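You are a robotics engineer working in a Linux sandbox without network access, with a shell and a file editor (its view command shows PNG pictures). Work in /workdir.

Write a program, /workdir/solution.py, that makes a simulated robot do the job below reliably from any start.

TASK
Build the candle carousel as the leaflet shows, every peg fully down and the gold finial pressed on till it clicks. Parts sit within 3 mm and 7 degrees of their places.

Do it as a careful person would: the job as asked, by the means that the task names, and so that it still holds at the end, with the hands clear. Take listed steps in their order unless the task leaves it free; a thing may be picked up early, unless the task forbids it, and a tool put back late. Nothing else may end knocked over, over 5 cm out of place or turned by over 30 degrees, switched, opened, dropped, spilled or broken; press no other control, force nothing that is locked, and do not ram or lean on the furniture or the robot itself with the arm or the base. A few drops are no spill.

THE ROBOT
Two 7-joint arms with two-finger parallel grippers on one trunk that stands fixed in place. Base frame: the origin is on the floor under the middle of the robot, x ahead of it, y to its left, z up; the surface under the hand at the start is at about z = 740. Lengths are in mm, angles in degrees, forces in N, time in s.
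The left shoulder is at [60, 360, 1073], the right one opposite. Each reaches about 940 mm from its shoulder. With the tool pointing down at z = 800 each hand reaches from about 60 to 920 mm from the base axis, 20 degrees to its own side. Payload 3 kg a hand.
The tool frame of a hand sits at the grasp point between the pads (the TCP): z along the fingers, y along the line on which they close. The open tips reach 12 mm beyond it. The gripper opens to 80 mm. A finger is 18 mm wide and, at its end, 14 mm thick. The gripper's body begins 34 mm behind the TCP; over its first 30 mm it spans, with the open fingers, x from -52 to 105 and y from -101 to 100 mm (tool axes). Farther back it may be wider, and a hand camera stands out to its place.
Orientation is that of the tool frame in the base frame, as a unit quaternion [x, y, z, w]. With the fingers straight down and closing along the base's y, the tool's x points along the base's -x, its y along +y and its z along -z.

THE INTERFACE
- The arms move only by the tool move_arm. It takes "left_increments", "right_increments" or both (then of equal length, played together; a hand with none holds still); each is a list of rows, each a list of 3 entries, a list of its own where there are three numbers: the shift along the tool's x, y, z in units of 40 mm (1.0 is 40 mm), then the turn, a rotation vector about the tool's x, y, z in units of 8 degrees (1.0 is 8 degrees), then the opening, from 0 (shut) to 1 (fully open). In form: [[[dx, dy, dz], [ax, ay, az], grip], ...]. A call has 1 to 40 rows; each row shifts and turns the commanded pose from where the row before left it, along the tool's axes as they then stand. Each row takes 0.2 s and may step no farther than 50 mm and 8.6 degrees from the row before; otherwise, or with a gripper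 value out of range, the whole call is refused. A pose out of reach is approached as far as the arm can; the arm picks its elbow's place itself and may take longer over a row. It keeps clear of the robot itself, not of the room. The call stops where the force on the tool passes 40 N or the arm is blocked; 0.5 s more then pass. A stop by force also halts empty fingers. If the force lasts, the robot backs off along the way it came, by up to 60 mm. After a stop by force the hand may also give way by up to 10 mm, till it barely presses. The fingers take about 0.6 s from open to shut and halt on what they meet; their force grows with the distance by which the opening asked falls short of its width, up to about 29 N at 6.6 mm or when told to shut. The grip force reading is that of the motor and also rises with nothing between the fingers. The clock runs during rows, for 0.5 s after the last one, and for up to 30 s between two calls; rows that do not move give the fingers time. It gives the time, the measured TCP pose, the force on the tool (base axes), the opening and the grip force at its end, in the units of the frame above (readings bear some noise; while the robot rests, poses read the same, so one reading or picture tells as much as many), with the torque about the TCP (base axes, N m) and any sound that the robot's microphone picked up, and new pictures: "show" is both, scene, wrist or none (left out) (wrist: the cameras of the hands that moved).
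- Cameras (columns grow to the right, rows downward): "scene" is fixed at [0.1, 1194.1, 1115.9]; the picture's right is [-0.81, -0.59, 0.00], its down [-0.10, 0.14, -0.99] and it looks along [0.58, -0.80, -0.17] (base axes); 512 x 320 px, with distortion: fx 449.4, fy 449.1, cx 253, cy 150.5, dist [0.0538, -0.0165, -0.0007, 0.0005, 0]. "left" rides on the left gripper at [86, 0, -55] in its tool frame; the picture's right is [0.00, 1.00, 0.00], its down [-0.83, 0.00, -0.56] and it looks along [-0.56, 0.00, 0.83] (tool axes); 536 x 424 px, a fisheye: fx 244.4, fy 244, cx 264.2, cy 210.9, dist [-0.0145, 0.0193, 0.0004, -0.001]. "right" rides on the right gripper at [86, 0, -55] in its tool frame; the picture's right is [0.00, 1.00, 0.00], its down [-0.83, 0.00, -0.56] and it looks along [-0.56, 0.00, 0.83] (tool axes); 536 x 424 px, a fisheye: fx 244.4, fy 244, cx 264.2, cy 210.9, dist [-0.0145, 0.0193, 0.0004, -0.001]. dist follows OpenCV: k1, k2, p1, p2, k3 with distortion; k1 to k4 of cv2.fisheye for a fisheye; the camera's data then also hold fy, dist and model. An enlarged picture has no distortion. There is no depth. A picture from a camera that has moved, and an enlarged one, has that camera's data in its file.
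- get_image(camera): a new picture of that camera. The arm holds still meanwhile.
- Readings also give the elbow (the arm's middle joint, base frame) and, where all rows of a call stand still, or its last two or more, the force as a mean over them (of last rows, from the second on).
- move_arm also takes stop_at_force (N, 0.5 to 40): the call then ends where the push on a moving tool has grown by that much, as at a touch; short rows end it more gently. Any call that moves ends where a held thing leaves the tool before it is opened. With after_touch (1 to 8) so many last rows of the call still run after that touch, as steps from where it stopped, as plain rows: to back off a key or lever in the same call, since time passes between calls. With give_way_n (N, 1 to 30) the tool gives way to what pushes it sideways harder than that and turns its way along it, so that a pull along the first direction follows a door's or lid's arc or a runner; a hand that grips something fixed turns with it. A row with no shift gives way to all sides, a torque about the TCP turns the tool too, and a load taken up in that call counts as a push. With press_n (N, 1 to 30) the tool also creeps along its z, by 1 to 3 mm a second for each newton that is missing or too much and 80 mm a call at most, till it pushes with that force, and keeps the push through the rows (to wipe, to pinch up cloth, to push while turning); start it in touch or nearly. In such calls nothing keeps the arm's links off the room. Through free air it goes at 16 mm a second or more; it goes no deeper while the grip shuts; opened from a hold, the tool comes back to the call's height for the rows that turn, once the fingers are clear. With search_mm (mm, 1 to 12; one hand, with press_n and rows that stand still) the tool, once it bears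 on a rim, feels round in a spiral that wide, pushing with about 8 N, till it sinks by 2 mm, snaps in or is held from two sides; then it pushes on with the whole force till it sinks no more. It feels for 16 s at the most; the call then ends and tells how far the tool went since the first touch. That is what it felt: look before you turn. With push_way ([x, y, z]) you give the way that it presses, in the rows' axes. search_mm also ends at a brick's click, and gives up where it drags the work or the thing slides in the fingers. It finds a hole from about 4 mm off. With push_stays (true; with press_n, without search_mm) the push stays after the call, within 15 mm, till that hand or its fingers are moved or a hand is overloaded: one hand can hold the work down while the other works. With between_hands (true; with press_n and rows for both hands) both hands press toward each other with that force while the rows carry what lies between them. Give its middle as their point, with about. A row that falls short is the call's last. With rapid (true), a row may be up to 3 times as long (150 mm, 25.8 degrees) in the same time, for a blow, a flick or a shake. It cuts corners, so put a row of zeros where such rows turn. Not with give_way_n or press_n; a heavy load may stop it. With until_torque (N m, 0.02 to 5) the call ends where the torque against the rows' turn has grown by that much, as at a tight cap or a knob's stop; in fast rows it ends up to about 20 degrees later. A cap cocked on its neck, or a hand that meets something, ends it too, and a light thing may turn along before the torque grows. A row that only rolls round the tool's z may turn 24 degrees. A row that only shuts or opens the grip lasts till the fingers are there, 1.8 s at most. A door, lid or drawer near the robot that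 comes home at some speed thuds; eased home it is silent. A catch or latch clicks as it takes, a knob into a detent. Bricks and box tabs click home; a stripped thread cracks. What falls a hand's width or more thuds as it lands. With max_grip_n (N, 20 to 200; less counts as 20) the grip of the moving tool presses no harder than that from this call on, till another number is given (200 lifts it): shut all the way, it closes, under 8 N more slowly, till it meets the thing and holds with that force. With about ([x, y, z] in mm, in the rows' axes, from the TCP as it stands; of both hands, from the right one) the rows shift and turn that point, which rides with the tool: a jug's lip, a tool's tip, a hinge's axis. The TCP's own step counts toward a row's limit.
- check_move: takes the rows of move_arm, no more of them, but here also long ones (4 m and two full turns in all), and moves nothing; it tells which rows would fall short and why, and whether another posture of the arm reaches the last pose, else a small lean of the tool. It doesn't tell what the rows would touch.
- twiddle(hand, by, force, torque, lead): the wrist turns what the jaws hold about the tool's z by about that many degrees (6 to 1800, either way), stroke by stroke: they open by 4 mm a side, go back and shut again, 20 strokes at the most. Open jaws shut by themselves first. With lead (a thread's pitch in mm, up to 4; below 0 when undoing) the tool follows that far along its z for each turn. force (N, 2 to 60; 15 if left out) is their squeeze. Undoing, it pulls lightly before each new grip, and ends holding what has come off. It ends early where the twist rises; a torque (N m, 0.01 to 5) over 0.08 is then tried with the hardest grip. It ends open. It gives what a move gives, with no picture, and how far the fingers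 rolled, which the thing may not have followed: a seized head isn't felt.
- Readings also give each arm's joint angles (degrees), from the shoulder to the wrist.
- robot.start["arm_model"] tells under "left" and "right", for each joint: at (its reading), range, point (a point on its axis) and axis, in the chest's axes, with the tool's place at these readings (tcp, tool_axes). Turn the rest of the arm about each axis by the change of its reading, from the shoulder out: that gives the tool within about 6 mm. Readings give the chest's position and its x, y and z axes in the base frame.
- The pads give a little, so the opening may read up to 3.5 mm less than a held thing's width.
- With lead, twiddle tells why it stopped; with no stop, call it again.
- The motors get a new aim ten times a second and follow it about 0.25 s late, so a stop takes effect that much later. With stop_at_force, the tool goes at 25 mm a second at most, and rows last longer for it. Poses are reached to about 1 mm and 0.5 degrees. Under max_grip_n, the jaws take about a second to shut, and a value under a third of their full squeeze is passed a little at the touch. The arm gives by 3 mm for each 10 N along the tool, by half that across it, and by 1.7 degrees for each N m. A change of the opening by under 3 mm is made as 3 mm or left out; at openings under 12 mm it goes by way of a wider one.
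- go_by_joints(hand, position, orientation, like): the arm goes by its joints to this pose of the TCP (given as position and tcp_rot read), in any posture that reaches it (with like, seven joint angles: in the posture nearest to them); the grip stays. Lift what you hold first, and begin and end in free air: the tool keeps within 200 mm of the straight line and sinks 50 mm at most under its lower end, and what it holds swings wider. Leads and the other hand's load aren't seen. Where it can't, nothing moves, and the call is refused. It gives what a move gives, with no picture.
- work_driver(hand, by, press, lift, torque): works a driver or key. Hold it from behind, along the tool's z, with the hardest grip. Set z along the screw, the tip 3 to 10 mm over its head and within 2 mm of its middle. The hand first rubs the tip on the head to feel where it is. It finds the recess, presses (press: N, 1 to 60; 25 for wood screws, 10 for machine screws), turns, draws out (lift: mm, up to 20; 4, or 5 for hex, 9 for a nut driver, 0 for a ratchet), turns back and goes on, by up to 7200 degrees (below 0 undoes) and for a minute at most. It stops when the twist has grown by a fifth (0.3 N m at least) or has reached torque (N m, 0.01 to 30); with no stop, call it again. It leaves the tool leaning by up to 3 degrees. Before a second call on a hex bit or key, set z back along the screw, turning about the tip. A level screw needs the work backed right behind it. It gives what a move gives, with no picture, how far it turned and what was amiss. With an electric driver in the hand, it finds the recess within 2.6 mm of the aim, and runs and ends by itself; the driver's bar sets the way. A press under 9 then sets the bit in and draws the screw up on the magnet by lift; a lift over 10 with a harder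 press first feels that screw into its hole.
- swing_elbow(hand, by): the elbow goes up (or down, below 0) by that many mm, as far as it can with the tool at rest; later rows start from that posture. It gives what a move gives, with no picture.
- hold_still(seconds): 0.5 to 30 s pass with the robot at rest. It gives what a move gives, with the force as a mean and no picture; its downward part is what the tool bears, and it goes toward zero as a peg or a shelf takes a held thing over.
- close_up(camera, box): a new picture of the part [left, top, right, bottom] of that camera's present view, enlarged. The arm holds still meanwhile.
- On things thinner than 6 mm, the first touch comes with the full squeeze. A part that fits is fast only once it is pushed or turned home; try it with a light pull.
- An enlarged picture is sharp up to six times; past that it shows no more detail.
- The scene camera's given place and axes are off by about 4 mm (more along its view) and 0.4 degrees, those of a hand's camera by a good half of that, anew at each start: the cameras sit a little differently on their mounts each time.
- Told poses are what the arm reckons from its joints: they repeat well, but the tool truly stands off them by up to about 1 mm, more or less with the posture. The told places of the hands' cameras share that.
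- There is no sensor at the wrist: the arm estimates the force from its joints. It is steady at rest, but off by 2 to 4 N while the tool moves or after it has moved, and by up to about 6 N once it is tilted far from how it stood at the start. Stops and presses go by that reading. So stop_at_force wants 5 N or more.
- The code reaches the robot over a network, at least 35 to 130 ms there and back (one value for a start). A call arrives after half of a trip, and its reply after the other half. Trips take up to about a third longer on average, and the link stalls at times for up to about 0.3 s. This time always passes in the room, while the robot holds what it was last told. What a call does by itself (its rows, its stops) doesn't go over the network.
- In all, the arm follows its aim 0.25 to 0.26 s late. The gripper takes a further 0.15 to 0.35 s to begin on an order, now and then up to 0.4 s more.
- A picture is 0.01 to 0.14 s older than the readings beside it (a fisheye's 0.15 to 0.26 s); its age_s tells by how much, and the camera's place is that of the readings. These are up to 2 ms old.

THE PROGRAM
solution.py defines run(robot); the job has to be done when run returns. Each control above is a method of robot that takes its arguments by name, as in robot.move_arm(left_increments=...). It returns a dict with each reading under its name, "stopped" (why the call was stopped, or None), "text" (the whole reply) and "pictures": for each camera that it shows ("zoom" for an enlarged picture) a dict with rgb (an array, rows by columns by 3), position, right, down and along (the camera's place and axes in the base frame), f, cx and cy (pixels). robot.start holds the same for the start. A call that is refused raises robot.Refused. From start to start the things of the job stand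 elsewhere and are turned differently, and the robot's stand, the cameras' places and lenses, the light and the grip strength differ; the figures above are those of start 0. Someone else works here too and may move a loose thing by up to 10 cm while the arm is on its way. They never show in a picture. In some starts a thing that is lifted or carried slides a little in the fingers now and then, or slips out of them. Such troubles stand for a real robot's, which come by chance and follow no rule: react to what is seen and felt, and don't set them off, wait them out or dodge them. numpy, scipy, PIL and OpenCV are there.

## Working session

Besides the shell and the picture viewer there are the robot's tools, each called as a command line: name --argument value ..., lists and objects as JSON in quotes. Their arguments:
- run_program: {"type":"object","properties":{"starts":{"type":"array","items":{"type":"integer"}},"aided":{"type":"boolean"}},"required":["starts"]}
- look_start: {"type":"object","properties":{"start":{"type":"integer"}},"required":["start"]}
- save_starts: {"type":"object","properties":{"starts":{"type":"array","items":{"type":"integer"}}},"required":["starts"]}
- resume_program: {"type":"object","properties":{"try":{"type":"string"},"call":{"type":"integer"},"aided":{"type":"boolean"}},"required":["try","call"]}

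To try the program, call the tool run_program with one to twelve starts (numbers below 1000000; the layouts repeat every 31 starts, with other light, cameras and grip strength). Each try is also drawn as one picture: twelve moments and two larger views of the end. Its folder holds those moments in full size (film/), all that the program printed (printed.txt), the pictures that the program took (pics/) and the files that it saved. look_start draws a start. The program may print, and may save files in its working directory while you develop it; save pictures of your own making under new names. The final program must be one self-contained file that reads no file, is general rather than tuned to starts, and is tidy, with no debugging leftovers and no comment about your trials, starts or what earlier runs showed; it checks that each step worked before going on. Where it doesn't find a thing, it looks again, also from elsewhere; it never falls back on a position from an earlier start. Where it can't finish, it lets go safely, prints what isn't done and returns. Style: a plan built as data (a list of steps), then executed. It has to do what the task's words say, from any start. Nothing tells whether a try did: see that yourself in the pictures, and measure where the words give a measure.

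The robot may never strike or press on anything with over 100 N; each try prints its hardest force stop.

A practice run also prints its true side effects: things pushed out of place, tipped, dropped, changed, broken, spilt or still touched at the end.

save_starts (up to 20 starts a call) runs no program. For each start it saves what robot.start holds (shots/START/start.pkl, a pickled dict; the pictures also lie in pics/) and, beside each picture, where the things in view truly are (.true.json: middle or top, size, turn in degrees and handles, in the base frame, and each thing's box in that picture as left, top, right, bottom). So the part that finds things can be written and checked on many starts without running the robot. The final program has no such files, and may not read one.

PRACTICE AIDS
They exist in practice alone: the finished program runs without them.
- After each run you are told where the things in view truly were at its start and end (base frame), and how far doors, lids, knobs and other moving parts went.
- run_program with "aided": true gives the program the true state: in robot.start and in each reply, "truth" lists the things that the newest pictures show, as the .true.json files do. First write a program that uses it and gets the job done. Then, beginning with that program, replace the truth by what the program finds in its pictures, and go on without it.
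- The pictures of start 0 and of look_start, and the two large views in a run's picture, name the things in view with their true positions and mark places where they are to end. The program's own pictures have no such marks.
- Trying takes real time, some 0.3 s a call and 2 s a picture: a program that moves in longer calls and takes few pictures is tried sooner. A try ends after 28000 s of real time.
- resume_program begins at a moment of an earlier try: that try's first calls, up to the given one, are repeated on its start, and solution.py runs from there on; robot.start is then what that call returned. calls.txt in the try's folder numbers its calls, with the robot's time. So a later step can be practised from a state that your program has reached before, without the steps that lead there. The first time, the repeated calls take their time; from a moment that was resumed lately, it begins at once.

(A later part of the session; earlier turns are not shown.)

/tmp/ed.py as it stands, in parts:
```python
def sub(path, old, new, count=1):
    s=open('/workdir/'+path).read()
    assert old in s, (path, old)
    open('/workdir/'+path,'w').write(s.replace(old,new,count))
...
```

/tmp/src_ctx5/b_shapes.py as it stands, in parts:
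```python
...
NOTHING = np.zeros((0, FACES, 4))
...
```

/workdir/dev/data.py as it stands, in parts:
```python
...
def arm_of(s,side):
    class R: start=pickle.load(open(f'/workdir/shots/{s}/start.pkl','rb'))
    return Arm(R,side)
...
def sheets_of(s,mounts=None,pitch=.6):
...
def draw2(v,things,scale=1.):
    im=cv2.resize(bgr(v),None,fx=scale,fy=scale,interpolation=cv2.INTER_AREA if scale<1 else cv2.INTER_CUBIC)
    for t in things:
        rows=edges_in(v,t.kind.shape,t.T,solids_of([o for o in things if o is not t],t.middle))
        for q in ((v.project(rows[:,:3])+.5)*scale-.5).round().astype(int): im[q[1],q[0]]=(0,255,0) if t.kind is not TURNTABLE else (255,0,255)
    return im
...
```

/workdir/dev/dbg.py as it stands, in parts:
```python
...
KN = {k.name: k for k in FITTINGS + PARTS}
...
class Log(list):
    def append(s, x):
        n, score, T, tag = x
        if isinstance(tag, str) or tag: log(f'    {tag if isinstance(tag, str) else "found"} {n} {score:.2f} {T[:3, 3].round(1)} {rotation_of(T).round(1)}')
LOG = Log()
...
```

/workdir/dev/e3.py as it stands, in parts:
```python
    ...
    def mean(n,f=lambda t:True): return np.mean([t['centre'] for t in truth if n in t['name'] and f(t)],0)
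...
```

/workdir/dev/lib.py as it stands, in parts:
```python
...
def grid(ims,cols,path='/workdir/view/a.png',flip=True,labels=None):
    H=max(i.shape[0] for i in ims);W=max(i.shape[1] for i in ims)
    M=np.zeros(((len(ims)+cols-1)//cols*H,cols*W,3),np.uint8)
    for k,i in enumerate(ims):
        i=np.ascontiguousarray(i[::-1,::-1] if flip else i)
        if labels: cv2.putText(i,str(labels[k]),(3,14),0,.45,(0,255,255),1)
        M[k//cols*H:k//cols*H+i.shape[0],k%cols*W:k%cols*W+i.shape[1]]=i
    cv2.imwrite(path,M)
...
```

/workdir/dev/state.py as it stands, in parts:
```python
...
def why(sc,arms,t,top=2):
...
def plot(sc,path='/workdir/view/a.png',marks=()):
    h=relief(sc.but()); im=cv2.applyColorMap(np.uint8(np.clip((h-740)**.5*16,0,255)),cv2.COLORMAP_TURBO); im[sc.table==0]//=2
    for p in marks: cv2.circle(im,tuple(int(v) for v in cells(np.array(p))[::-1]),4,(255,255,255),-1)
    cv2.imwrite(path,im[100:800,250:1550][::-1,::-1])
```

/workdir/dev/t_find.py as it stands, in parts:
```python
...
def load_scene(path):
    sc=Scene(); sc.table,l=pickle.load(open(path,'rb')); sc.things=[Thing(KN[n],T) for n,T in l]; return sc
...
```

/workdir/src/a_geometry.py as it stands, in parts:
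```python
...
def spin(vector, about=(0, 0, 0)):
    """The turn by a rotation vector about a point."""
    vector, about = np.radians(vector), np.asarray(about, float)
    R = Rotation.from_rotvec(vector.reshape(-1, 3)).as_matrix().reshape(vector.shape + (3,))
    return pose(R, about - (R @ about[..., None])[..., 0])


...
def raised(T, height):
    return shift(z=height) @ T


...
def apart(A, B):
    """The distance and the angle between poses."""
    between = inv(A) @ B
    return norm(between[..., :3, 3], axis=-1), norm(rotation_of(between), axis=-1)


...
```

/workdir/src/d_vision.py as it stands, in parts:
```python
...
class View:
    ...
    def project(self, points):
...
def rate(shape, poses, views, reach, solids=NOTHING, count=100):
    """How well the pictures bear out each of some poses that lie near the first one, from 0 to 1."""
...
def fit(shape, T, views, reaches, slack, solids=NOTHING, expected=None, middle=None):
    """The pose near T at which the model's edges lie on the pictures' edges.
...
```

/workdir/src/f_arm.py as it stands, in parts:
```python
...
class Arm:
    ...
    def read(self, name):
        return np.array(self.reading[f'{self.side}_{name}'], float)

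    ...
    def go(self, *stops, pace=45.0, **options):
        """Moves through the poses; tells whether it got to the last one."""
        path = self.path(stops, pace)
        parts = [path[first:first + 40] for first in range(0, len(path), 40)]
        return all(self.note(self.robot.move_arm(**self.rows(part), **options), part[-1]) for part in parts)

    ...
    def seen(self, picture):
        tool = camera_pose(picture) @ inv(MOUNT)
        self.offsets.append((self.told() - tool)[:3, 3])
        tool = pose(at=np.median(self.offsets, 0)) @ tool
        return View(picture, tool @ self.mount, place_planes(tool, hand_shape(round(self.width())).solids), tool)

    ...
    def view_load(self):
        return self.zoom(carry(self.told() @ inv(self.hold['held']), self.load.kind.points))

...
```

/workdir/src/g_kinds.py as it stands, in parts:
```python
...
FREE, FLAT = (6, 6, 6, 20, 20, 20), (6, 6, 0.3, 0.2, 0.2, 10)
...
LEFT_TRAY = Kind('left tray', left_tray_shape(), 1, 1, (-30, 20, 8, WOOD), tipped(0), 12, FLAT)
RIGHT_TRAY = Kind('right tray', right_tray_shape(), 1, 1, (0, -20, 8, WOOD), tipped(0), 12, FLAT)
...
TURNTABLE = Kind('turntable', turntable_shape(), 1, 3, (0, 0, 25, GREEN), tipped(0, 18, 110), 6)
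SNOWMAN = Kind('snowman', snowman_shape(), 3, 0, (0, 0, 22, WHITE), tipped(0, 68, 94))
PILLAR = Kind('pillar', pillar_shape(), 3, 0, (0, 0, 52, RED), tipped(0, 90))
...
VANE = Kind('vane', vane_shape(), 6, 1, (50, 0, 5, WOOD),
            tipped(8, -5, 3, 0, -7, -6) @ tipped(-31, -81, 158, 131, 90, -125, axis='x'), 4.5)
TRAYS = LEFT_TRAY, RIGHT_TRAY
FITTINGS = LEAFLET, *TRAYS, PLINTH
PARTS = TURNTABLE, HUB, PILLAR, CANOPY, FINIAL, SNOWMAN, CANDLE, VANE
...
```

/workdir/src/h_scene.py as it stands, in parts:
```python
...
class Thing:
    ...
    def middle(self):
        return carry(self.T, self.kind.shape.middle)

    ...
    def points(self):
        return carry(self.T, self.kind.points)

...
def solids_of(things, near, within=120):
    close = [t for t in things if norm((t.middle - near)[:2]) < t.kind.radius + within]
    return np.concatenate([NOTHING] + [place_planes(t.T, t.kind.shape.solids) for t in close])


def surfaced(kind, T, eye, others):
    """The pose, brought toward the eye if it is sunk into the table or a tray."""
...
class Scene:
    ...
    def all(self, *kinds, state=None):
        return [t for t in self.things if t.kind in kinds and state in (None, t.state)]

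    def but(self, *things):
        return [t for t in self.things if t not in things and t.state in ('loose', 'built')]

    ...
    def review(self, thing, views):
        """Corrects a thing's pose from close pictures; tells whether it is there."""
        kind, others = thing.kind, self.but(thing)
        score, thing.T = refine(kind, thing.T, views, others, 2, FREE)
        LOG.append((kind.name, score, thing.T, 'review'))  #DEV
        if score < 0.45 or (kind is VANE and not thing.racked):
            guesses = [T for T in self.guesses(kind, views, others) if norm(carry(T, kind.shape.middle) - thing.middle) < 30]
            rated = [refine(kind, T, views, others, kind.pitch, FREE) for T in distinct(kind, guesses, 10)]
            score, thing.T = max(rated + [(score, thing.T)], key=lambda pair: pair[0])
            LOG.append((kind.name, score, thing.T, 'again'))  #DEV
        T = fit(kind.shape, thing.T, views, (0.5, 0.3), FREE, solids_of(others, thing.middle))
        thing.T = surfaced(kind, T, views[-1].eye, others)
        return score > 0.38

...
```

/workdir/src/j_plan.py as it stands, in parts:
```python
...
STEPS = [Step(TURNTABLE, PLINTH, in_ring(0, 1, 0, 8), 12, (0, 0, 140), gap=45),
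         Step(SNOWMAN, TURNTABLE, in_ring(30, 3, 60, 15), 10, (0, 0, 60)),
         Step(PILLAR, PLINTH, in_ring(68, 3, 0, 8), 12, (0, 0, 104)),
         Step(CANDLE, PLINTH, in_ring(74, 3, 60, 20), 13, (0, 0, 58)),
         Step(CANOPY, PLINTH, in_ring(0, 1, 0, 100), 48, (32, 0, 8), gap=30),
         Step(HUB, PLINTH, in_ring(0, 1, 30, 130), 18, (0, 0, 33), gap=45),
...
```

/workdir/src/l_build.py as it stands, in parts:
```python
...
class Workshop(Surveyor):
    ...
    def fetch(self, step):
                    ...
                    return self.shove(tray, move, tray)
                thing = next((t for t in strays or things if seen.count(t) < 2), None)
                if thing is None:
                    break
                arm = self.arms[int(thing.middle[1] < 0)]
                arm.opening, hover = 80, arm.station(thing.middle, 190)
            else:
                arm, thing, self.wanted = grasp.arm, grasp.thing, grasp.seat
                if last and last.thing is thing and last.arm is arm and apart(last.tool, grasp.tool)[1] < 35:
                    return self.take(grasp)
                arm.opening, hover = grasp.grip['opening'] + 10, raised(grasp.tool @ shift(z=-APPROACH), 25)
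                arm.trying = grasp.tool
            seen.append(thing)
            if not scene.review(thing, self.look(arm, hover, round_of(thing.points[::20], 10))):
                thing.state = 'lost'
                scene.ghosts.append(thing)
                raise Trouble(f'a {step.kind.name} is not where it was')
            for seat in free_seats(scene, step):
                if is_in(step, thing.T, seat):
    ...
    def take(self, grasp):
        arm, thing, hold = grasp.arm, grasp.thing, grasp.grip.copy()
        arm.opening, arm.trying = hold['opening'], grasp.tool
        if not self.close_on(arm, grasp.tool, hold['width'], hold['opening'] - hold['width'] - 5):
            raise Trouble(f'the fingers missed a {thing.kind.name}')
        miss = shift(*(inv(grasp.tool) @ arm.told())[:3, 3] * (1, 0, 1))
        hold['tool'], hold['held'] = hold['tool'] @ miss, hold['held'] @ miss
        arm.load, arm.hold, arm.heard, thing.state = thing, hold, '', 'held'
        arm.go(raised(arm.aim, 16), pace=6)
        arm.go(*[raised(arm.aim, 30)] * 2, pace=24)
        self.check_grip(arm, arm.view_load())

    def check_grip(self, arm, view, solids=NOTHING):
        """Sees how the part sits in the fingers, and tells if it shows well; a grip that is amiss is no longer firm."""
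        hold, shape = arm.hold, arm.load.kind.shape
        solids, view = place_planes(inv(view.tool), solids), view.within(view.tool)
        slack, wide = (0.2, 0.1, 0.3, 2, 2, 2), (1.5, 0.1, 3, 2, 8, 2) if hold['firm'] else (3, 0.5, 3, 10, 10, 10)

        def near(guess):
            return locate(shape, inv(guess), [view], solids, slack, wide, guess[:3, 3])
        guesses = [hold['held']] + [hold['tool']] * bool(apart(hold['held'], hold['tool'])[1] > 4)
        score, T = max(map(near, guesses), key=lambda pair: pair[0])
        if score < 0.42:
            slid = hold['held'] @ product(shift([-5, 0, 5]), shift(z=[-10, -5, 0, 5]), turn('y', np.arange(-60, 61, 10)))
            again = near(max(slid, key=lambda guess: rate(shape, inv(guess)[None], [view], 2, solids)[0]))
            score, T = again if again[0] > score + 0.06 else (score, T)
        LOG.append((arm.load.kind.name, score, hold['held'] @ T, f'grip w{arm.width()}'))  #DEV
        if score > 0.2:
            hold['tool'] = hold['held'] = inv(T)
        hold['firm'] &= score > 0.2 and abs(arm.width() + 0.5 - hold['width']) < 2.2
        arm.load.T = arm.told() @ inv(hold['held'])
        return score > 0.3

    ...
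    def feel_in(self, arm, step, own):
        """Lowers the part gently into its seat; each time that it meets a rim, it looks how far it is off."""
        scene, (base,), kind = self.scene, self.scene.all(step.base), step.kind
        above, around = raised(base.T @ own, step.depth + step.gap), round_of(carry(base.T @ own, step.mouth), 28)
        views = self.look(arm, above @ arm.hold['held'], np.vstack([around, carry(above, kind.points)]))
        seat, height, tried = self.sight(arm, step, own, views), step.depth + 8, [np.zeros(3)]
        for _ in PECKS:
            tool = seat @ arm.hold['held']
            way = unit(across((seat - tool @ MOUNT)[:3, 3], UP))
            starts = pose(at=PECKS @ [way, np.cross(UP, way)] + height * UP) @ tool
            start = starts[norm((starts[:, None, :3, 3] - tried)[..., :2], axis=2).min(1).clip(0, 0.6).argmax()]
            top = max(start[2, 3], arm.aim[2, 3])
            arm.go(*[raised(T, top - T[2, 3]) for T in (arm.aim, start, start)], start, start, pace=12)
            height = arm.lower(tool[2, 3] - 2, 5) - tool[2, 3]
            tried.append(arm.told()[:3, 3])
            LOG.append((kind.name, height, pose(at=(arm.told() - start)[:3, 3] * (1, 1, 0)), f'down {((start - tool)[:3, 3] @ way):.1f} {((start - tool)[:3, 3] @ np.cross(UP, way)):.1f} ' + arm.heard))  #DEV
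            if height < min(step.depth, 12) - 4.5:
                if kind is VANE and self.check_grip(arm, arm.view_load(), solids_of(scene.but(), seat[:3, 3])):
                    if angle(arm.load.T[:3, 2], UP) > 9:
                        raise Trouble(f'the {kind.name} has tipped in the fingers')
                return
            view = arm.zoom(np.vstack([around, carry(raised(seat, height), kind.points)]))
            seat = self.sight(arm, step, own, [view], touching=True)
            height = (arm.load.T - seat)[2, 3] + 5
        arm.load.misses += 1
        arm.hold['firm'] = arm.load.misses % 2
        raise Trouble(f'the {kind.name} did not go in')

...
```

```bash
cd /workdir; cat dev/ed.py; cat > /tmp/e1.py <<'EOF'
exec(open('/workdir/dev/ed.py').read())
sub(G,'''TRAYS = LEFT_TRAY, RIGHT_TRAY
''','''OVER = spin((180, 0, 0), (0, 0, 4.85))    # after this turn only its tenon tells a vane from what it was
TRAYS = LEFT_TRAY, RIGHT_TRAY
''')
sub(H,'''        T = fit(kind.shape, thing.T, views, (0.5, 0.3), FREE, solids_of(others, thing.middle))
        thing.T = surfaced(kind, T, views[-1].eye, others)
''','''        solids, poses = solids_of(others, thing.middle), [thing.T] + [thing.T @ OVER] * (kind is VANE)
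        poses = [fit(kind.shape, T, views, (1, 0.6, 0.4, 0.3), FREE, solids) for T in poses]
        T = max(poses, key=lambda T: rate(kind.shape, T[None], views, 0.5, solids, 600)[0])
        if T is not poses[0]: LOG.append((kind.name, 0, T, 'turned over'))  #DEV
        thing.T = surfaced(kind, T, views[-1].eye, others)
''')
sub(L,'''                if last and last.thing is thing and last.arm is arm and apart(last.tool, grasp.tool)[1] < 35:
                    return self.take(grasp)
''','''                same = last and last.thing is thing and last.arm is arm and apart(last.tool, grasp.tool)[1] < 35
                if same or seen.count(thing) > 1:
                    return self.take(grasp)
''')
sub(L,'''        arm.go(*[raised(arm.aim, 30)] * 2, pace=24)
        self.check_grip(arm, arm.view_load())

    def check_grip(self, arm, view, solids=NOTHING):
''','''        arm.go(*[raised(arm.aim, 30)] * 2, pace=24)
        self.check_grip(arm, arm.view_load(), doubt=thing.kind is VANE and not thing.racked)

    def check_grip(self, arm, view, solids=NOTHING, doubt=False):
''')
sub(L,'''        if score < 0.42:
            slid''','''        if doubt and (over := near(inv(T @ OVER)))[0] > score + 0.03:
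            score, T = over
        if score < 0.42:
            slid''')
sub(L,"if height < min(step.depth, 12) - 4.5:","if height < (5 if kind is VANE else min(step.depth, 12) - 4.5):")
EOF
python3 /tmp/e1.py; cat dev/state.py; cat dev/par.sh; cat dev/t_why.py; ls /tmp/scene*.pkl
```

```text
def sub(path, old, new, count=1):
    s=open('/workdir/'+path).read()
    assert old in s, (path, old)
    open('/workdir/'+path,'w').write(s.replace(old,new,count))
def between(path, a, b, new):
    s=open('/workdir/'+path).read(); i=s.index(a); j=s.index(b,i) if b else len(s)
    open('/workdir/'+path,'w').write(s[:i]+new+s[j:])
A,B,C,D,E,F,G,H,I,J,K,L=['src/'+n+'.py' for n in 'a_geometry b_shapes c_parts d_vision e_hand f_arm g_kinds h_scene i_grips j_plan k_work l_build'.split()]
# scene_of(run, call) -> scene, arms from a checkpoint; why(scene, arms, thing) explains missing grasps
exec(open("/workdir/dev/t_plan.py").read().split("\nif __name__")[0])
def scene_of(run,call):
    d=pickle.load(open(f'/workdir/runs/{run}/{"end" if call=="end" else f"cp{call}"}.pkl','rb'))
    class R: start=pickle.load(open(f'/workdir/runs/{run}/start.pkl','rb'))
    arms=[Arm(R,k) for k in ('left','right')]
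    sc=Scene(); sc.table=np.unpackbits(d['table']).reshape(CELLS); th=sc.things=[Thing(KN[n],T,st) for n,T,st,b in d['things']]
    for t,r in zip(th,d['things']): t.base=None if r[3] is None else th[r[3]]
    for a,(m,o,l,g) in zip(arms,d['arms']):
        a.mount,a.opening,a.load=m,o,None if l is None else th[l]
        if g is not None:
            a.hold=np.zeros(1,GRIP)[0]
            for k in g: a.hold[k]=g[k]
    return sc,arms
def why(sc,arms,t,top=2):
    room,around=Room(sc.but(t)),Room(sc.but())
    print(t.kind.name,t.middle,'low',t.points[:,2].min().round(1),'z',t.T[:3,2],'x',t.T[:3,0])
    for rough in (False,True):
        g=grips_of(t.kind,rough)
        if not len(g): continue
        if t.kind is VANE and t.T[2,2]>.99: g=g[are_square(g)]
        tools=product(levelled(t.kind,t.T),likenesses(t.kind))[None]@g['tool'][:,None]
        gi=np.repeat(np.arange(len(g)),tools.shape[1]); tools=tools.reshape(-1,4,4); ok=angle(tools[:,:3,2],-UP)<70
        tools,gi=tools[ok],gi[ok]; M=[]; Wp=[]
        for i,T in zip(gi,tools):
            c,o=hand_points(int(g['width'][i])),hand_points(int(g['opening'][i])); worst=[]
            def m(r,P,pts):
                W=carry(P,pts); body=pts[:,2]<-33
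                v=(W[:,2]-r.maps[(r.levels(pts,1+2*body),)+cells(W)]-np.where(body,4,.7)); worst.append((v.min(),pts[v.argmin()].round(),W[v.argmin()].round())); return v
            mo=m(room,T,o); f=o[:,2]>-33
            M.append([m(room,T,c[c[:,2]>-33]).min(),mo[f].min(),mo[~f].min(),m(around,T@shift(z=-APPROACH),o).min()]); Wp.append(min(worst,key=lambda w:w[0])[1:])
        M=np.array(M); A=np.array([room.arm_cost(a,tools) for a in arms]).min(0)
        print(' rough' if rough else ' fine',len(M),'closed,open,body,approach,arm',(M>0).sum(0),np.isfinite(A).sum(),'fingers&body',(M[:,:3]>0).all(1).sum(),'all',((M>0).all(1)&np.isfinite(A)).sum())
        for k in np.argsort(-M.min(1)+99*~np.isfinite(A))[:top]: print('    ',M[k],A[k].round(1),g['tool'][gi[k]][:3,3],tools[k][:3,2],g['width'][gi[k]],*Wp[k])
def plot(sc,path='/workdir/view/a.png',marks=()):
    h=relief(sc.but()); im=cv2.applyColorMap(np.uint8(np.clip((h-740)**.5*16,0,255)),cv2.COLORMAP_TURBO); im[sc.table==0]//=2
    for p in marks: cv2.circle(im,tuple(int(v) for v in cells(np.array(p))[::-1]),4,(255,255,255),-1)
    cv2.imwrite(path,im[100:800,250:1550][::-1,::-1])
#!/bin/bash
# usage: par.sh script starts...   (two processes)
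cd /workdir; export OMP_NUM_THREADS=1; f=$1; shift; a=(); b=(); i=0
for s in "$@"; do if ((i++%2)); then b+=($s); else a+=($s); fi; done
timeout 560 python3 $f "${a[@]}" > /tmp/p1.txt 2>&1 & timeout 560 python3 $f "${b[@]}" > /tmp/p2.txt 2>&1; wait; cat /tmp/p1.txt /tmp/p2.txt
exec(open("dev/t_plan.py").read().split("\nif __name__")[0])
def why(s,name,x,y):
    sc=load_scene(f'/tmp/scene{s}.pkl'); arms=[arm_of(s,k) for k in ('left','right')]
    t=min(sc.all(KN[name]),key=lambda t:norm(t.middle[:2]-(x,y)))
    order=[st.kind for st in STEPS]
    sc.things=[o for o in sc.things if o is t or o.kind not in order[:order.index(t.kind)+1]]
    room,around=Room(sc.but(t)),Room(sc.but())
    print(s,name,t.middle,'low',t.points[:,2].min().round(1),'z',t.T[:3,2],'x',t.T[:3,0])
    for rough in (False,True):
        g=grips_of(t.kind,rough); tools=product(levelled(t.kind,t.T),likenesses(t.kind))[None]@g['tool'][:,None]
        gi=np.repeat(np.arange(len(g)),tools.shape[1]); tools=tools.reshape(-1,4,4); ok=angle(tools[:,:3,2],-UP)<70
        tools,gi=tools[ok],gi[ok]; M=[]
        for i,T in zip(gi,tools):
            c,o=hand_points(int(g['width'][i])),hand_points(int(g['opening'][i]))
            def m(r,P,pts):
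                W=carry(P,pts); body=pts[:,2]<-33
                return (W[:,2]-r.maps[(2*body,)+cells(W)]-np.where(body,4,.7))
            mo=m(room,T,o); f=o[:,2]>-33
            M.append([m(room,T,c[c[:,2]>-33]).min(),mo[f].min(),mo[~f].min(),m(around,T@shift(z=-APPROACH),o).min()])
        M=np.array(M); A=np.array([room.arm_cost(a,tools) for a in arms]).min(0)
        print(' rough' if rough else ' fine',len(M),'closed,open,body,approach,arm',(M>0).sum(0),np.isfinite(A).sum(),'fingers&body',(M[:,:3]>0).all(1).sum(),'all',((M>0).all(1)&np.isfinite(A)).sum())
        for k in np.argsort(-M.min(1)+99*~np.isfinite(A))[:2]: print('    ',M[k],A[k].round(1),g['tool'][gi[k]][:3,3],tools[k][:3,2],g['width'][gi[k]])
if __name__=='__main__':
    for a in sys.argv[1:]:
        s,n,x,y=a.split(','); why(int(s),n,float(x),float(y))
/tmp/scene0.pkl
/tmp/scene1.pkl
/tmp/scene10.pkl
/tmp/scene11.pkl
/tmp/scene13.pkl
/tmp/scene18.pkl
/tmp/scene19.pkl
/tmp/scene2.pkl
/tmp/scene21.pkl
/tmp/scene23.pkl
/tmp/scene27.pkl
/tmp/scene28.pkl
/tmp/scene29.pkl
/tmp/scene4.pkl
/tmp/scene6.pkl
```

```bash
cd /workdir; time dev/par.sh dev/t_plan.py 6 18 21 27 2>&1 | cut -c1-700
```

```text
6 [651.  50.] h7: | turn l15/15B | snow r30w19/30 l30w19/30 l45w19/45 | pill l15/15 l15/15 l15/15 | cand r15/15 l14/15 r15/15 | cano l0/0 | hub r0/0 | fini r7/90 | vane l4w9/8 r18w9/15 r18w9/15 r16w9r16^/0 l18w9r22^/0 NONE[ 565. -119.  753.]t73 31s
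21 [689.  -0.] h39: | turn l30/30B | snow l30w19/30 l1w19!!>L[790. 470.] l30w19/30 NONE[828. 378. 759.]t92 | pill l1/0 l1/0 l1/0 | cand r0/0 r0/0 r0/0 | cano l1/0 | hub r30/30B | fini r21r15~>L[ 704. -496.] r39/45 | vane r18w9/15 r20w9r16^/0 r29w9r22^/15 r34w2r28^~!>L[ 735. -450.] r8w2^~>H9/15 SLIDE[-90.   0.] r18w9/15 r5w9/8 37s
18 [689.  -1.] h97: | turn l34/30B | snow r28w19/30 l30w19/30 l48w19/45 | pill l0/0 l15/15 l15/15 | cand r16/15 r1/0 r1/0 | cano l0/0 | hub r15/15 | fini r35/45 | vane r12w9/8 r19w9/15 r4w9/8 r19w9/15 NONE[ 587. -230.  760.]t38 l15w9r22^/0 26s
27 [625.  85.] h21: | turn l15/15B | snow l30w19/30 r30w19/30 l29w12r15~>H23>L[ 577. -427.] r49w19/45 | pill l15/15 l15/15 l15/15 | cand r15/15 l30/30 r0/0 | cano l0/0 | hub r0/0 | fini r21/60B | vane l15w9r16^/0 r12w9/8 r19w9/15 l4w9/8 r39w2r20^~!>L[ 707. -237.] r8w2^~>H9/15 r17w10r45^~>L[ 514. -289.] l12w9r22^/0 37s
real	1m10.183s
user	1m45.462s
sys	0m12.159s
```

```bash
cd /workdir; cat > dev/t_none.py <<'EOF'
exec(open('/workdir/dev/state.py').read())
cases=[(6,'vane',565,-119),(21,'snowman',828,378),(18,'vane',587,-230)]
ims=[]
for s,name,x,y in cases:
    sc=load_scene(f'/tmp/scene{s}.pkl'); arms=[arm_of(s,k) for k in ('left','right')]
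    sh=sheets_of(s); v=sh['left' if name=='snowman' else 'right']
    c=v.project(np.array([x,y,750.])).astype(int).clip(160,np.array(v.size)-160)
    for things in ([],sc.but()):
        im=draw2(v,things,1.5); ims.append(im[int(1.5*c[1])-240:int(1.5*c[1])+240,int(1.5*c[0])-240:int(1.5*c[0])+240])
    t=min(sc.all(KN[name]),key=lambda t:norm(t.middle[:2]-(x,y)))
    order=[st.kind for st in STEPS]
    sc.things=[o for o in sc.things if o is t or o.kind not in order[:order.index(t.kind)+1]]
    why(sc,arms,t,4)
grid(ims[::2]+ims[1::2],3)
EOF
timeout 500 python3 dev/t_none.py; for s in 6 18 21; do grep -A7 "start $s " dev/lay.txt | cut -c1-260; done
```

```text
vane [ 565.25 -119.34  753.43] low 739.5 z [-0.96  0.03  0.29] x [ 0.03  1.   -0.01]
 fine 439 closed,open,body,approach,arm [43  9 41 50] 429 fingers&body 6 all 6
     [ 6.93  3.86  9.92 18.77] 0.0 [ 86.   -12.79   0.03] [-0.32 -0.   -0.95] 2 [ -9. -25.  12.] [594. -78. 745.]
     [ 6.93  3.86 10.76 18.77] 0.0 [ 86.   -12.79   0.03] [-0.32 -0.   -0.95] 2 [ 9. 25. 12.] [594. -78. 745.]
     [ 4.09  1.02  7.08 17.63] 0.0 [86.   -9.79  0.13] [-0.32 -0.   -0.95] 2 [ -9. -25.  12.] [593. -78. 742.]
     [ 4.09  1.02  7.92 17.63] 0.0 [86.   -9.79  0.13] [-0.32 -0.   -0.95] 2 [ 9. 25. 12.] [593. -78. 742.]
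 rough 1595 closed,open,body,approach,arm [  0   0 304 278] 1483 fingers&body 0 all 0
     [-10.69 -10.49  -1.27  -2.63] 0.0 [ 17.64 -10.38   4.77] [-0.39 -0.32 -0.86] 10 [ 9. 16.  2.] [ 582. -153.  754.]
     [-10.69 -10.49  -1.27  -2.63] 0.0 [ 17.64 -10.38   4.77] [-0.39 -0.32 -0.86] 10 [ -9. -16.   2.] [ 582. -153.  754.]
     [ -6.68  -9.52 -11.55   9.87] 1.4 [ 1.   -7.42 12.42] [ 0.47 -0.02 -0.88] 10 [-20.  78. -34.] [ 473. -148.  756.]
     [ -6.68  -9.52 -11.55   9.87] 0.8 [ 1.   -7.42 12.42] [ 0.47 -0.02 -0.88] 10 [ 20. -78. -34.] [ 473. -148.  756.]
snowman [828.28 377.72 758.68] low 747.5 z [ 0.   -1.   -0.04] x [-0.2   0.04 -0.98]
 fine 438 closed,open,body,approach,arm [0 0 1 0] 110 fingers&body 0 all 0
     [-80.64 -83.35 -63.36 -78.86] 0.4 [-7.93  0.   22.52] [-0.    0.3  -0.95] 23 [ -9. -31.   4.] [797. 380. 760.]
     [-80.33 -83.35 -63.36 -78.86] 1.6 [ 7.93  0.   22.52] [-0.    0.3  -0.95] 23 [ 9. 31.  4.] [797. 380. 760.]
     [-86.06 -86.18 -66.28 -84.54] 0.7 [-7.73  0.   23.  ] [-0.    0.54 -0.84] 23 [ -9. -31.  -5.] [797. 377. 767.]
     [-83.33 -86.35 -66.36 -81.85] 1.6 [ 4.93  0.   22.52] [-0.    0.3  -0.95] 23 [ 9. 31.  4.] [797. 381. 757.]
 rough 5870 closed,open,body,approach,arm [ 70  68  66 353] 1504 fingers&body 1 all 0
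     [-5.11 -5.12 35.58 20.09] 1.0 [ 7.73  0.   14.  ] [ 0.   -0.46 -0.89] 23 [ 6. 26. 12.] [802. 385. 759.]
     [-8.11 -8.11 32.58 17.09] 1.0 [ 4.73  0.   14.  ] [ 0.   -0.46 -0.89] 23 [ 6. 26. 12.] [802. 386. 756.]
     [ -5.71  -7.15 -10.8    5.91] 1.4 [ 7.41 -0.37 13.63] [ 0.01 -0.65 -0.76] 23 [106. -15. -45.] [850. 505. 733.]
     [ -5.71  -7.15 -10.98  13.94] 1.4 [ 7.41 -0.37 13.63] [ 0.01 -0.65 -0.76] 23 [ 80.   6. -45.] [792. 371. 848.]
vane [ 587.41 -230.1   760.5 ] low 747.0 z [-0.49 -0.38  0.78] x [-0.62  0.78 -0.01]
 fine 897 closed,open,body,approach,arm [  6   0 158 293] 665 fingers&body 0 all 0
     [-0.09 -0.55 23.34 17.93] 0.6 [23.52 -2.97 12.35] [ 0.38 -0.04 -0.92] 9 [  9. -16.  12.] [ 591. -258.  751.]
     [-0.09 -0.55 23.41 17.93] 0.9 [23.52 -2.97 12.35] [ 0.38 -0.04 -0.92] 9 [-9. 16. 12.] [ 591. -258.  751.]
     [-1.18 -1.18 23.41 17.9 ] 0.8 [18.52 -2.97 12.35] [ 0.38 -0.04 -0.92] 9 [  9. -19.  12.] [ 592. -263.  750.]
     [-1.18 -1.18 23.47 17.9 ] 1.0 [18.52 -2.97 12.35] [ 0.38 -0.04 -0.92] 9 [-9. 19. 12.] [ 592. -263.  750.]
 rough 1679 closed,open,body,approach,arm [396 242 499 731] 1411 fingers&body 217 all 171
     [ 6.57  5.86 27.14 24.54] 0.3 [ 1.   -7.42 12.42] [-0.08 -0.08 -0.99] 10 [ -9. -26.  12.] [ 633. -248.  757.]
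     [ 6.57  5.86 27.11 24.54] 0.4 [ 1.   -7.42 12.42] [-0.08 -0.08 -0.99] 10 [ 9. 26. 12.] [ 633. -248.  757.]
     [ 6.32  5.63 25.82 22.96] 0.3 [ 9.   -7.42 12.42] [-0.08 -0.08 -0.99] 10 [ -9. -26.  12.] [ 628. -242.  757.]
     [ 6.32  5.63 25.82 22.96] 0.4 [ 9.   -7.42 12.42] [-0.08 -0.08 -0.99] 10 [ 9. 26. 12.] [ 628. -242.  757.]
== start 6 [450.3, 271.9, 1036.3] [652.1, -135.1, 1055.7] [ 266.1 -873.3 1322.1]
   canopy [142, 127, 8] (667,298,760 y-90 t0)
   hub [55, 55, 33] (740,-333,764 y-67 t0)
   pillar [17, 17, 104] (530,440,801 y-90 t0) (585,440,801 y-90 t0) (640,440,801 y-90 t0)
   plinth [190, 190, 33] (690,68,756 y-82 t0)
   snowman [23, 23, 60] (496,261,778 y-163 t0) (692,457,778 y-165 t0) (487,444,770 y-46 t0)
   turntable [89, 89, 140] (794,419,818 y3 t0)
   vane [110, 33, 28] (521,-402,750 y-110 t31) (482,-205,749 y164 t36) (568,-124,753 y88 t72) (643,-185,763 y-84 t3) (692,-180,763 y-84 t3) (742,-174,763 y-84 t3)
== start 18 [520.5, 160.4, 1091.6] [571.7, -300.1, 1022.5] [ 303.2 -926.7 1086. ]
   canopy [142, 127, 8] (767,232,760 y-88 t0)
   hub [55, 55, 33] (869,-330,764 y113 t0)
   pillar [17, 17, 104] (626,370,801 y-88 t0) (681,372,801 y-88 t0) (736,373,801 y-88 t0)
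   plinth [190, 190, 33] (689,0,756 y7 t0)
   snowman [23, 23, 60] (559,302,751 y-73 t94) (668,237,778 y-28 t0) (608,177,778 y34 t0)
   turntable [89, 89, 140] (873,443,807 y94 t18)
   vane [110, 33, 28] (588,-228,750 y130 t31) (667,-235,763 y-87 t3) (717,-232,763 y-87 t3) (766,-230,763 y-87 t3) (816,-227,763 y-87 t3) (861,-442,750 y-178 t80)
== start 21 [627.0, 183.0, 1054.6] [352.9, -660.7, 1028.3] [ 173.3  785.1 1376.4]
   canopy [142, 127, 8] (819,229,760 y-92 t0)
   hub [55, 55, 33] (906,-361,764 y165 t0)
   pillar [17, 17, 104] (687,376,801 y-92 t0) (742,374,801 y-92 t0) (796,372,801 y-92 t0)
   plinth [190, 190, 33] (782,-10,756 y-51 t0)
   snowman [23, 23, 60] (826,381,759 y-178 t94) (651,225,778 y59 t0) (847,368,778 y35 t0)
   turntable [89, 89, 140] (940,413,810 y-157 t0)
   vane [110, 33, 28] (636,-291,753 y-126 t75) (720,-249,762 y-90 t4) (681,-441,750 y-147 t31) (771,-452,750 y-86 t31) (870,-249,763 y-90 t4) (920,-249,763 y-90 t3)
```

View /workdir/view/a.png

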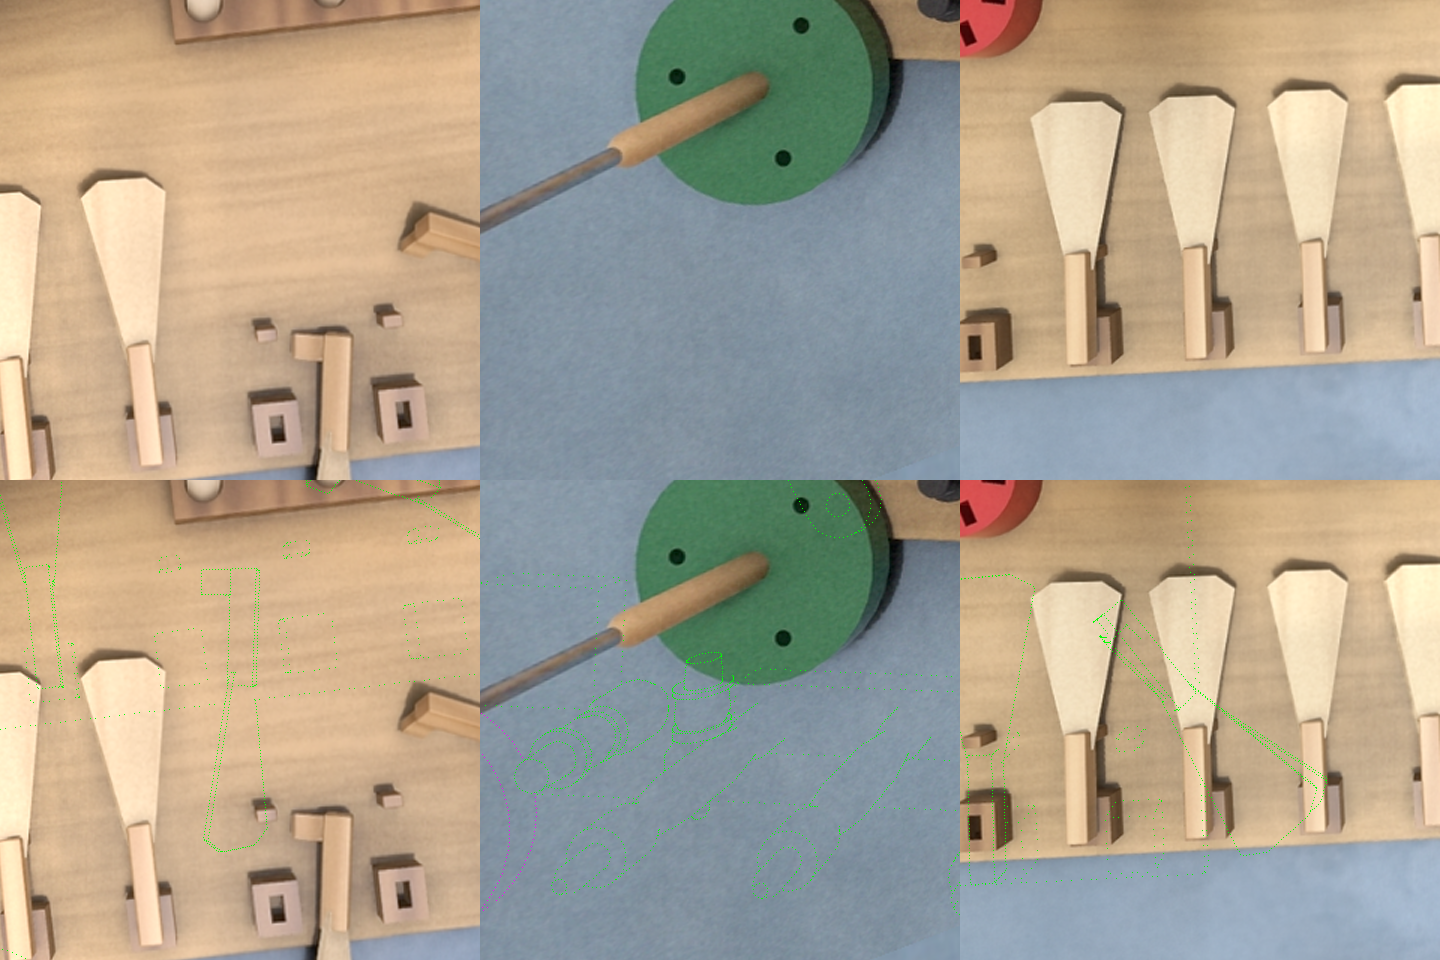

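```bash
cd /workdir; cat dev/t_find.py | head -60; cat > /tmp/t.py <<'EOF'
exec(open('/workdir/dev/state.py').read())
sc=load_scene('/tmp/scene18.pkl')
V=sc.all(VANE)
for t in V: print(t.middle,t.T[:3,2],t.T[:3,0],[round((cKDTree(o.points[:, :2]).query(t.points[:, :2])[0] < 3).mean(),2) for o in V])
sc=load_scene('/tmp/scene21.pkl')
for t in sc.all(SNOWMAN,PILLAR,TURNTABLE): print(t.kind.name,t.middle,t.T[:3,2])
plot(sc)
EOF
python3 /tmp/t.py; ls -la /tmp/scene*.pkl; ls runs
```

```text
exec(open('dev/data.py').read())
import os
KN={k.name:k for k in FITTINGS+PARTS}
def load_scene(path):
    sc=Scene(); sc.table,l=pickle.load(open(path,'rb')); sc.things=[Thing(KN[n],T) for n,T in l]; return sc
def save_scene(sc,path): pickle.dump((sc.table,[(t.kind.name,t.T) for t in sc.things]),open(path,'wb'))
def errors(s,sc):
    out=''
    for t in truth_of(s):
        n=t['name'].split()[-1]
        if n not in KN: continue
        c={'vane':(50,0,2),'snowman':(0,0,30),'turntable':(0,0,70),'hub':(0,0,16.5),'pillar':(0,0,52),'plinth':(0,0,16.5),'canopy':(17,0,4)}[n]
        e=[(norm(carry(x.T@S,c)-t['centre']),abs(angle(x.T[:3,2],UP)-t['tilt'])) for x in sc.all(KN[n]) for S in (round_about(3) if n=='canopy' else [SAME])]
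        e=min(e,default=(99,99))
        if e[0]>5.5 or e[1]>7: out+=f' !{n}{t["centre"]} t{t["tilt"]} e={e[0]:.0f},{e[1]:.0f}'
    return out
if __name__=='__main__':
  ims=[]
  for s in map(int,sys.argv[2:]):
    over,V=views_of(s); VL,VR=V[:3],V[3:]
    f=f'/tmp/fit{s}.pkl'
    if not os.path.exists(f):
        sc=Scene(); sc.find_table(over)
        for k in FITTINGS: sc.search(k,over,.1)
        boards=sorted(sc.all(LEFT_TRAY,RIGHT_TRAY),key=lambda t:-t.T[1,3]); pl=sc.all(PLINTH)[0]; sc.things=sc.but(*boards,pl)
        for k,b,v in zip((LEFT_TRAY,RIGHT_TRAY),boards,(VL,VR)): sc.accept(k,product(b.T,round_about(2)),v[:2],3,FLAT,.2)
        sc.accept(PLINTH,product(pl.T,round_about(12)[:4]),VL[1:],3,FLAT,.2)
        save_scene(sc,f)
    sc=load_scene(f); line=f'{s}:'
    for k in PARTS:
        LOG.clear(); t=time.time(); sc.search(k,(VL if k in (TURNTABLE,PILLAR,CANOPY,SNOWMAN) else VR)[:2],.1)
        line+=f' {k.name[:4]} {" ".join("%.0f"%(100*x[1]) for x in LOG if x[3])}|{100*max([x[1] for x in LOG if not x[3]],default=0):.0f}'
    print(line,errors(s,sc),'rolls',[(round(np.degrees(np.arctan2(x.T[2,1],x.T[2,2]))),round(np.degrees(np.arcsin(x.T[2,0])))) for x in sc.all(VANE) if x.T[2,2]<.99],flush=True); save_scene(sc,f'/tmp/scene{s}.pkl')
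    for v in (VL[1],VR[1]): ims.append(cv2.rotate(draw2(v,sc.things,.6),cv2.ROTATE_90_COUNTERCLOCKWISE))
  grid(ims,4,sys.argv[1],flip=False)
[ 815.72 -229.82  766.55] [ 0.01 -0.06  1.  ] [ 0.05 -1.   -0.06] [np.float64(1.0), np.float64(0.0), np.float64(0.0), np.float64(0.0), np.float64(0.0), np.float64(0.0)]
[ 765.95 -232.33  766.95] [ 0.01 -0.07  1.  ] [ 0.05 -1.   -0.07] [np.float64(0.0), np.float64(1.0), np.float64(0.0), np.float64(0.0), np.float64(0.0), np.float64(0.0)]
[ 716.86 -234.9   767.31] [ 0.01 -0.06  1.  ] [ 0.06 -1.   -0.06] [np.float64(0.0), np.float64(0.0), np.float64(1.0), np.float64(0.0), np.float64(0.0), np.float64(0.0)]
[ 667.56 -237.11  767.6 ] [ 0.   -0.06  1.  ] [ 0.05 -1.   -0.06] [np.float64(0.0), np.float64(0.0), np.float64(0.0), np.float64(1.0), np.float64(0.0), np.float64(0.0)]
[ 587.41 -230.1   760.5 ] [-0.49 -0.38  0.78] [-0.62  0.78 -0.01] [np.float64(0.0), np.float64(0.0), np.float64(0.0), np.float64(0.0), np.float64(1.0), np.float64(0.91)]
[ 583.83 -224.26  751.34] [-0.5  -0.18  0.85] [-0.64  0.74 -0.22] [np.float64(0.0), np.float64(0.0), np.float64(0.0), np.float64(0.0), np.float64(0.91), np.float64(1.0)]
turntable [942.61 412.89 768.57] [-0.  0.  1.]
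pillar [689.23 376.92 803.61] [-0.   -0.01  1.  ]
pillar [798.52 371.75 802.99] [-0.   -0.01  1.  ]
pillar [743.97 372.56 803.12] [-0.   -0.01  1.  ]
snowman [653.02 225.61 779.97] [-0.01  0.    1.  ]
snowman [849.42 368.05 780.9 ] [-0.01 -0.    1.  ]
snowman [828.28 377.72 758.68] [ 0.   -1.   -0.04]
-rw-r--r-- 1 agent agent 1804103 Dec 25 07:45 /tmp/scene0.pkl
-rw-r--r-- 1 agent agent 1804103 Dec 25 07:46 /tmp/scene1.pkl
-rw-r--r-- 1 agent agent 1804103 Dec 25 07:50 /tmp/scene10.pkl
-rw-r--r-- 1 agent agent 1804103 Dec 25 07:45 /tmp/scene11.pkl
-rw-r--r-- 1 agent agent 1804103 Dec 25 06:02 /tmp/scene13.pkl
-rw-r--r-- 1 agent agent 1804103 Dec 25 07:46 /tmp/scene18.pkl
-rw-r--r-- 1 agent agent 1804103 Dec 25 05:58 /tmp/scene19.pkl
-rw-r--r-- 1 agent agent 1804103 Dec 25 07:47 /tmp/scene2.pkl
-rw-r--r-- 1 agent agent 1804103 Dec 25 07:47 /tmp/scene21.pkl
-rw-r--r-- 1 agent agent 1804103 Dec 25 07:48 /tmp/scene23.pkl
-rw-r--r-- 1 agent agent 1804103 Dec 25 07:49 /tmp/scene27.pkl
-rw-r--r-- 1 agent agent 1804103 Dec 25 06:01 /tmp/scene28.pkl
-rw-r--r-- 1 agent agent 1804103 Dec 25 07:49 /tmp/scene29.pkl
-rw-r--r-- 1 agent agent 1804103 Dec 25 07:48 /tmp/scene4.pkl
-rw-r--r-- 1 agent agent 1804103 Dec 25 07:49 /tmp/scene6.pkl
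002_start1
004_start0
005_start0
006_start0
007_start0
007_start1
007_start2
007_start3
007_start4
007_start5
008_start0
008_start3
009_start3
010_start3
011_start10
011_start11
011_start13
011_start18
011_start19
011_start2
011_start21
011_start23
011_start27
011_start28
011_start29
011_start6
012_start0
012_start1
012_start10
012_start11
012_start18
012_start2
012_start21
012_start23
012_start27
012_start29
012_start4
012_start6
013_start0
013_start10
013_start18
014_start10
015_start10
016_start10
017_start10
018_start10
019_start10
019_start11
019_start3
020_start16
020_start25
020_start28
020_start3
021_start25
021_start3
022_start16
022_start25
022_start3
023_start0
023_start28
023_start3
024_start33
024_start42
024_start54
```

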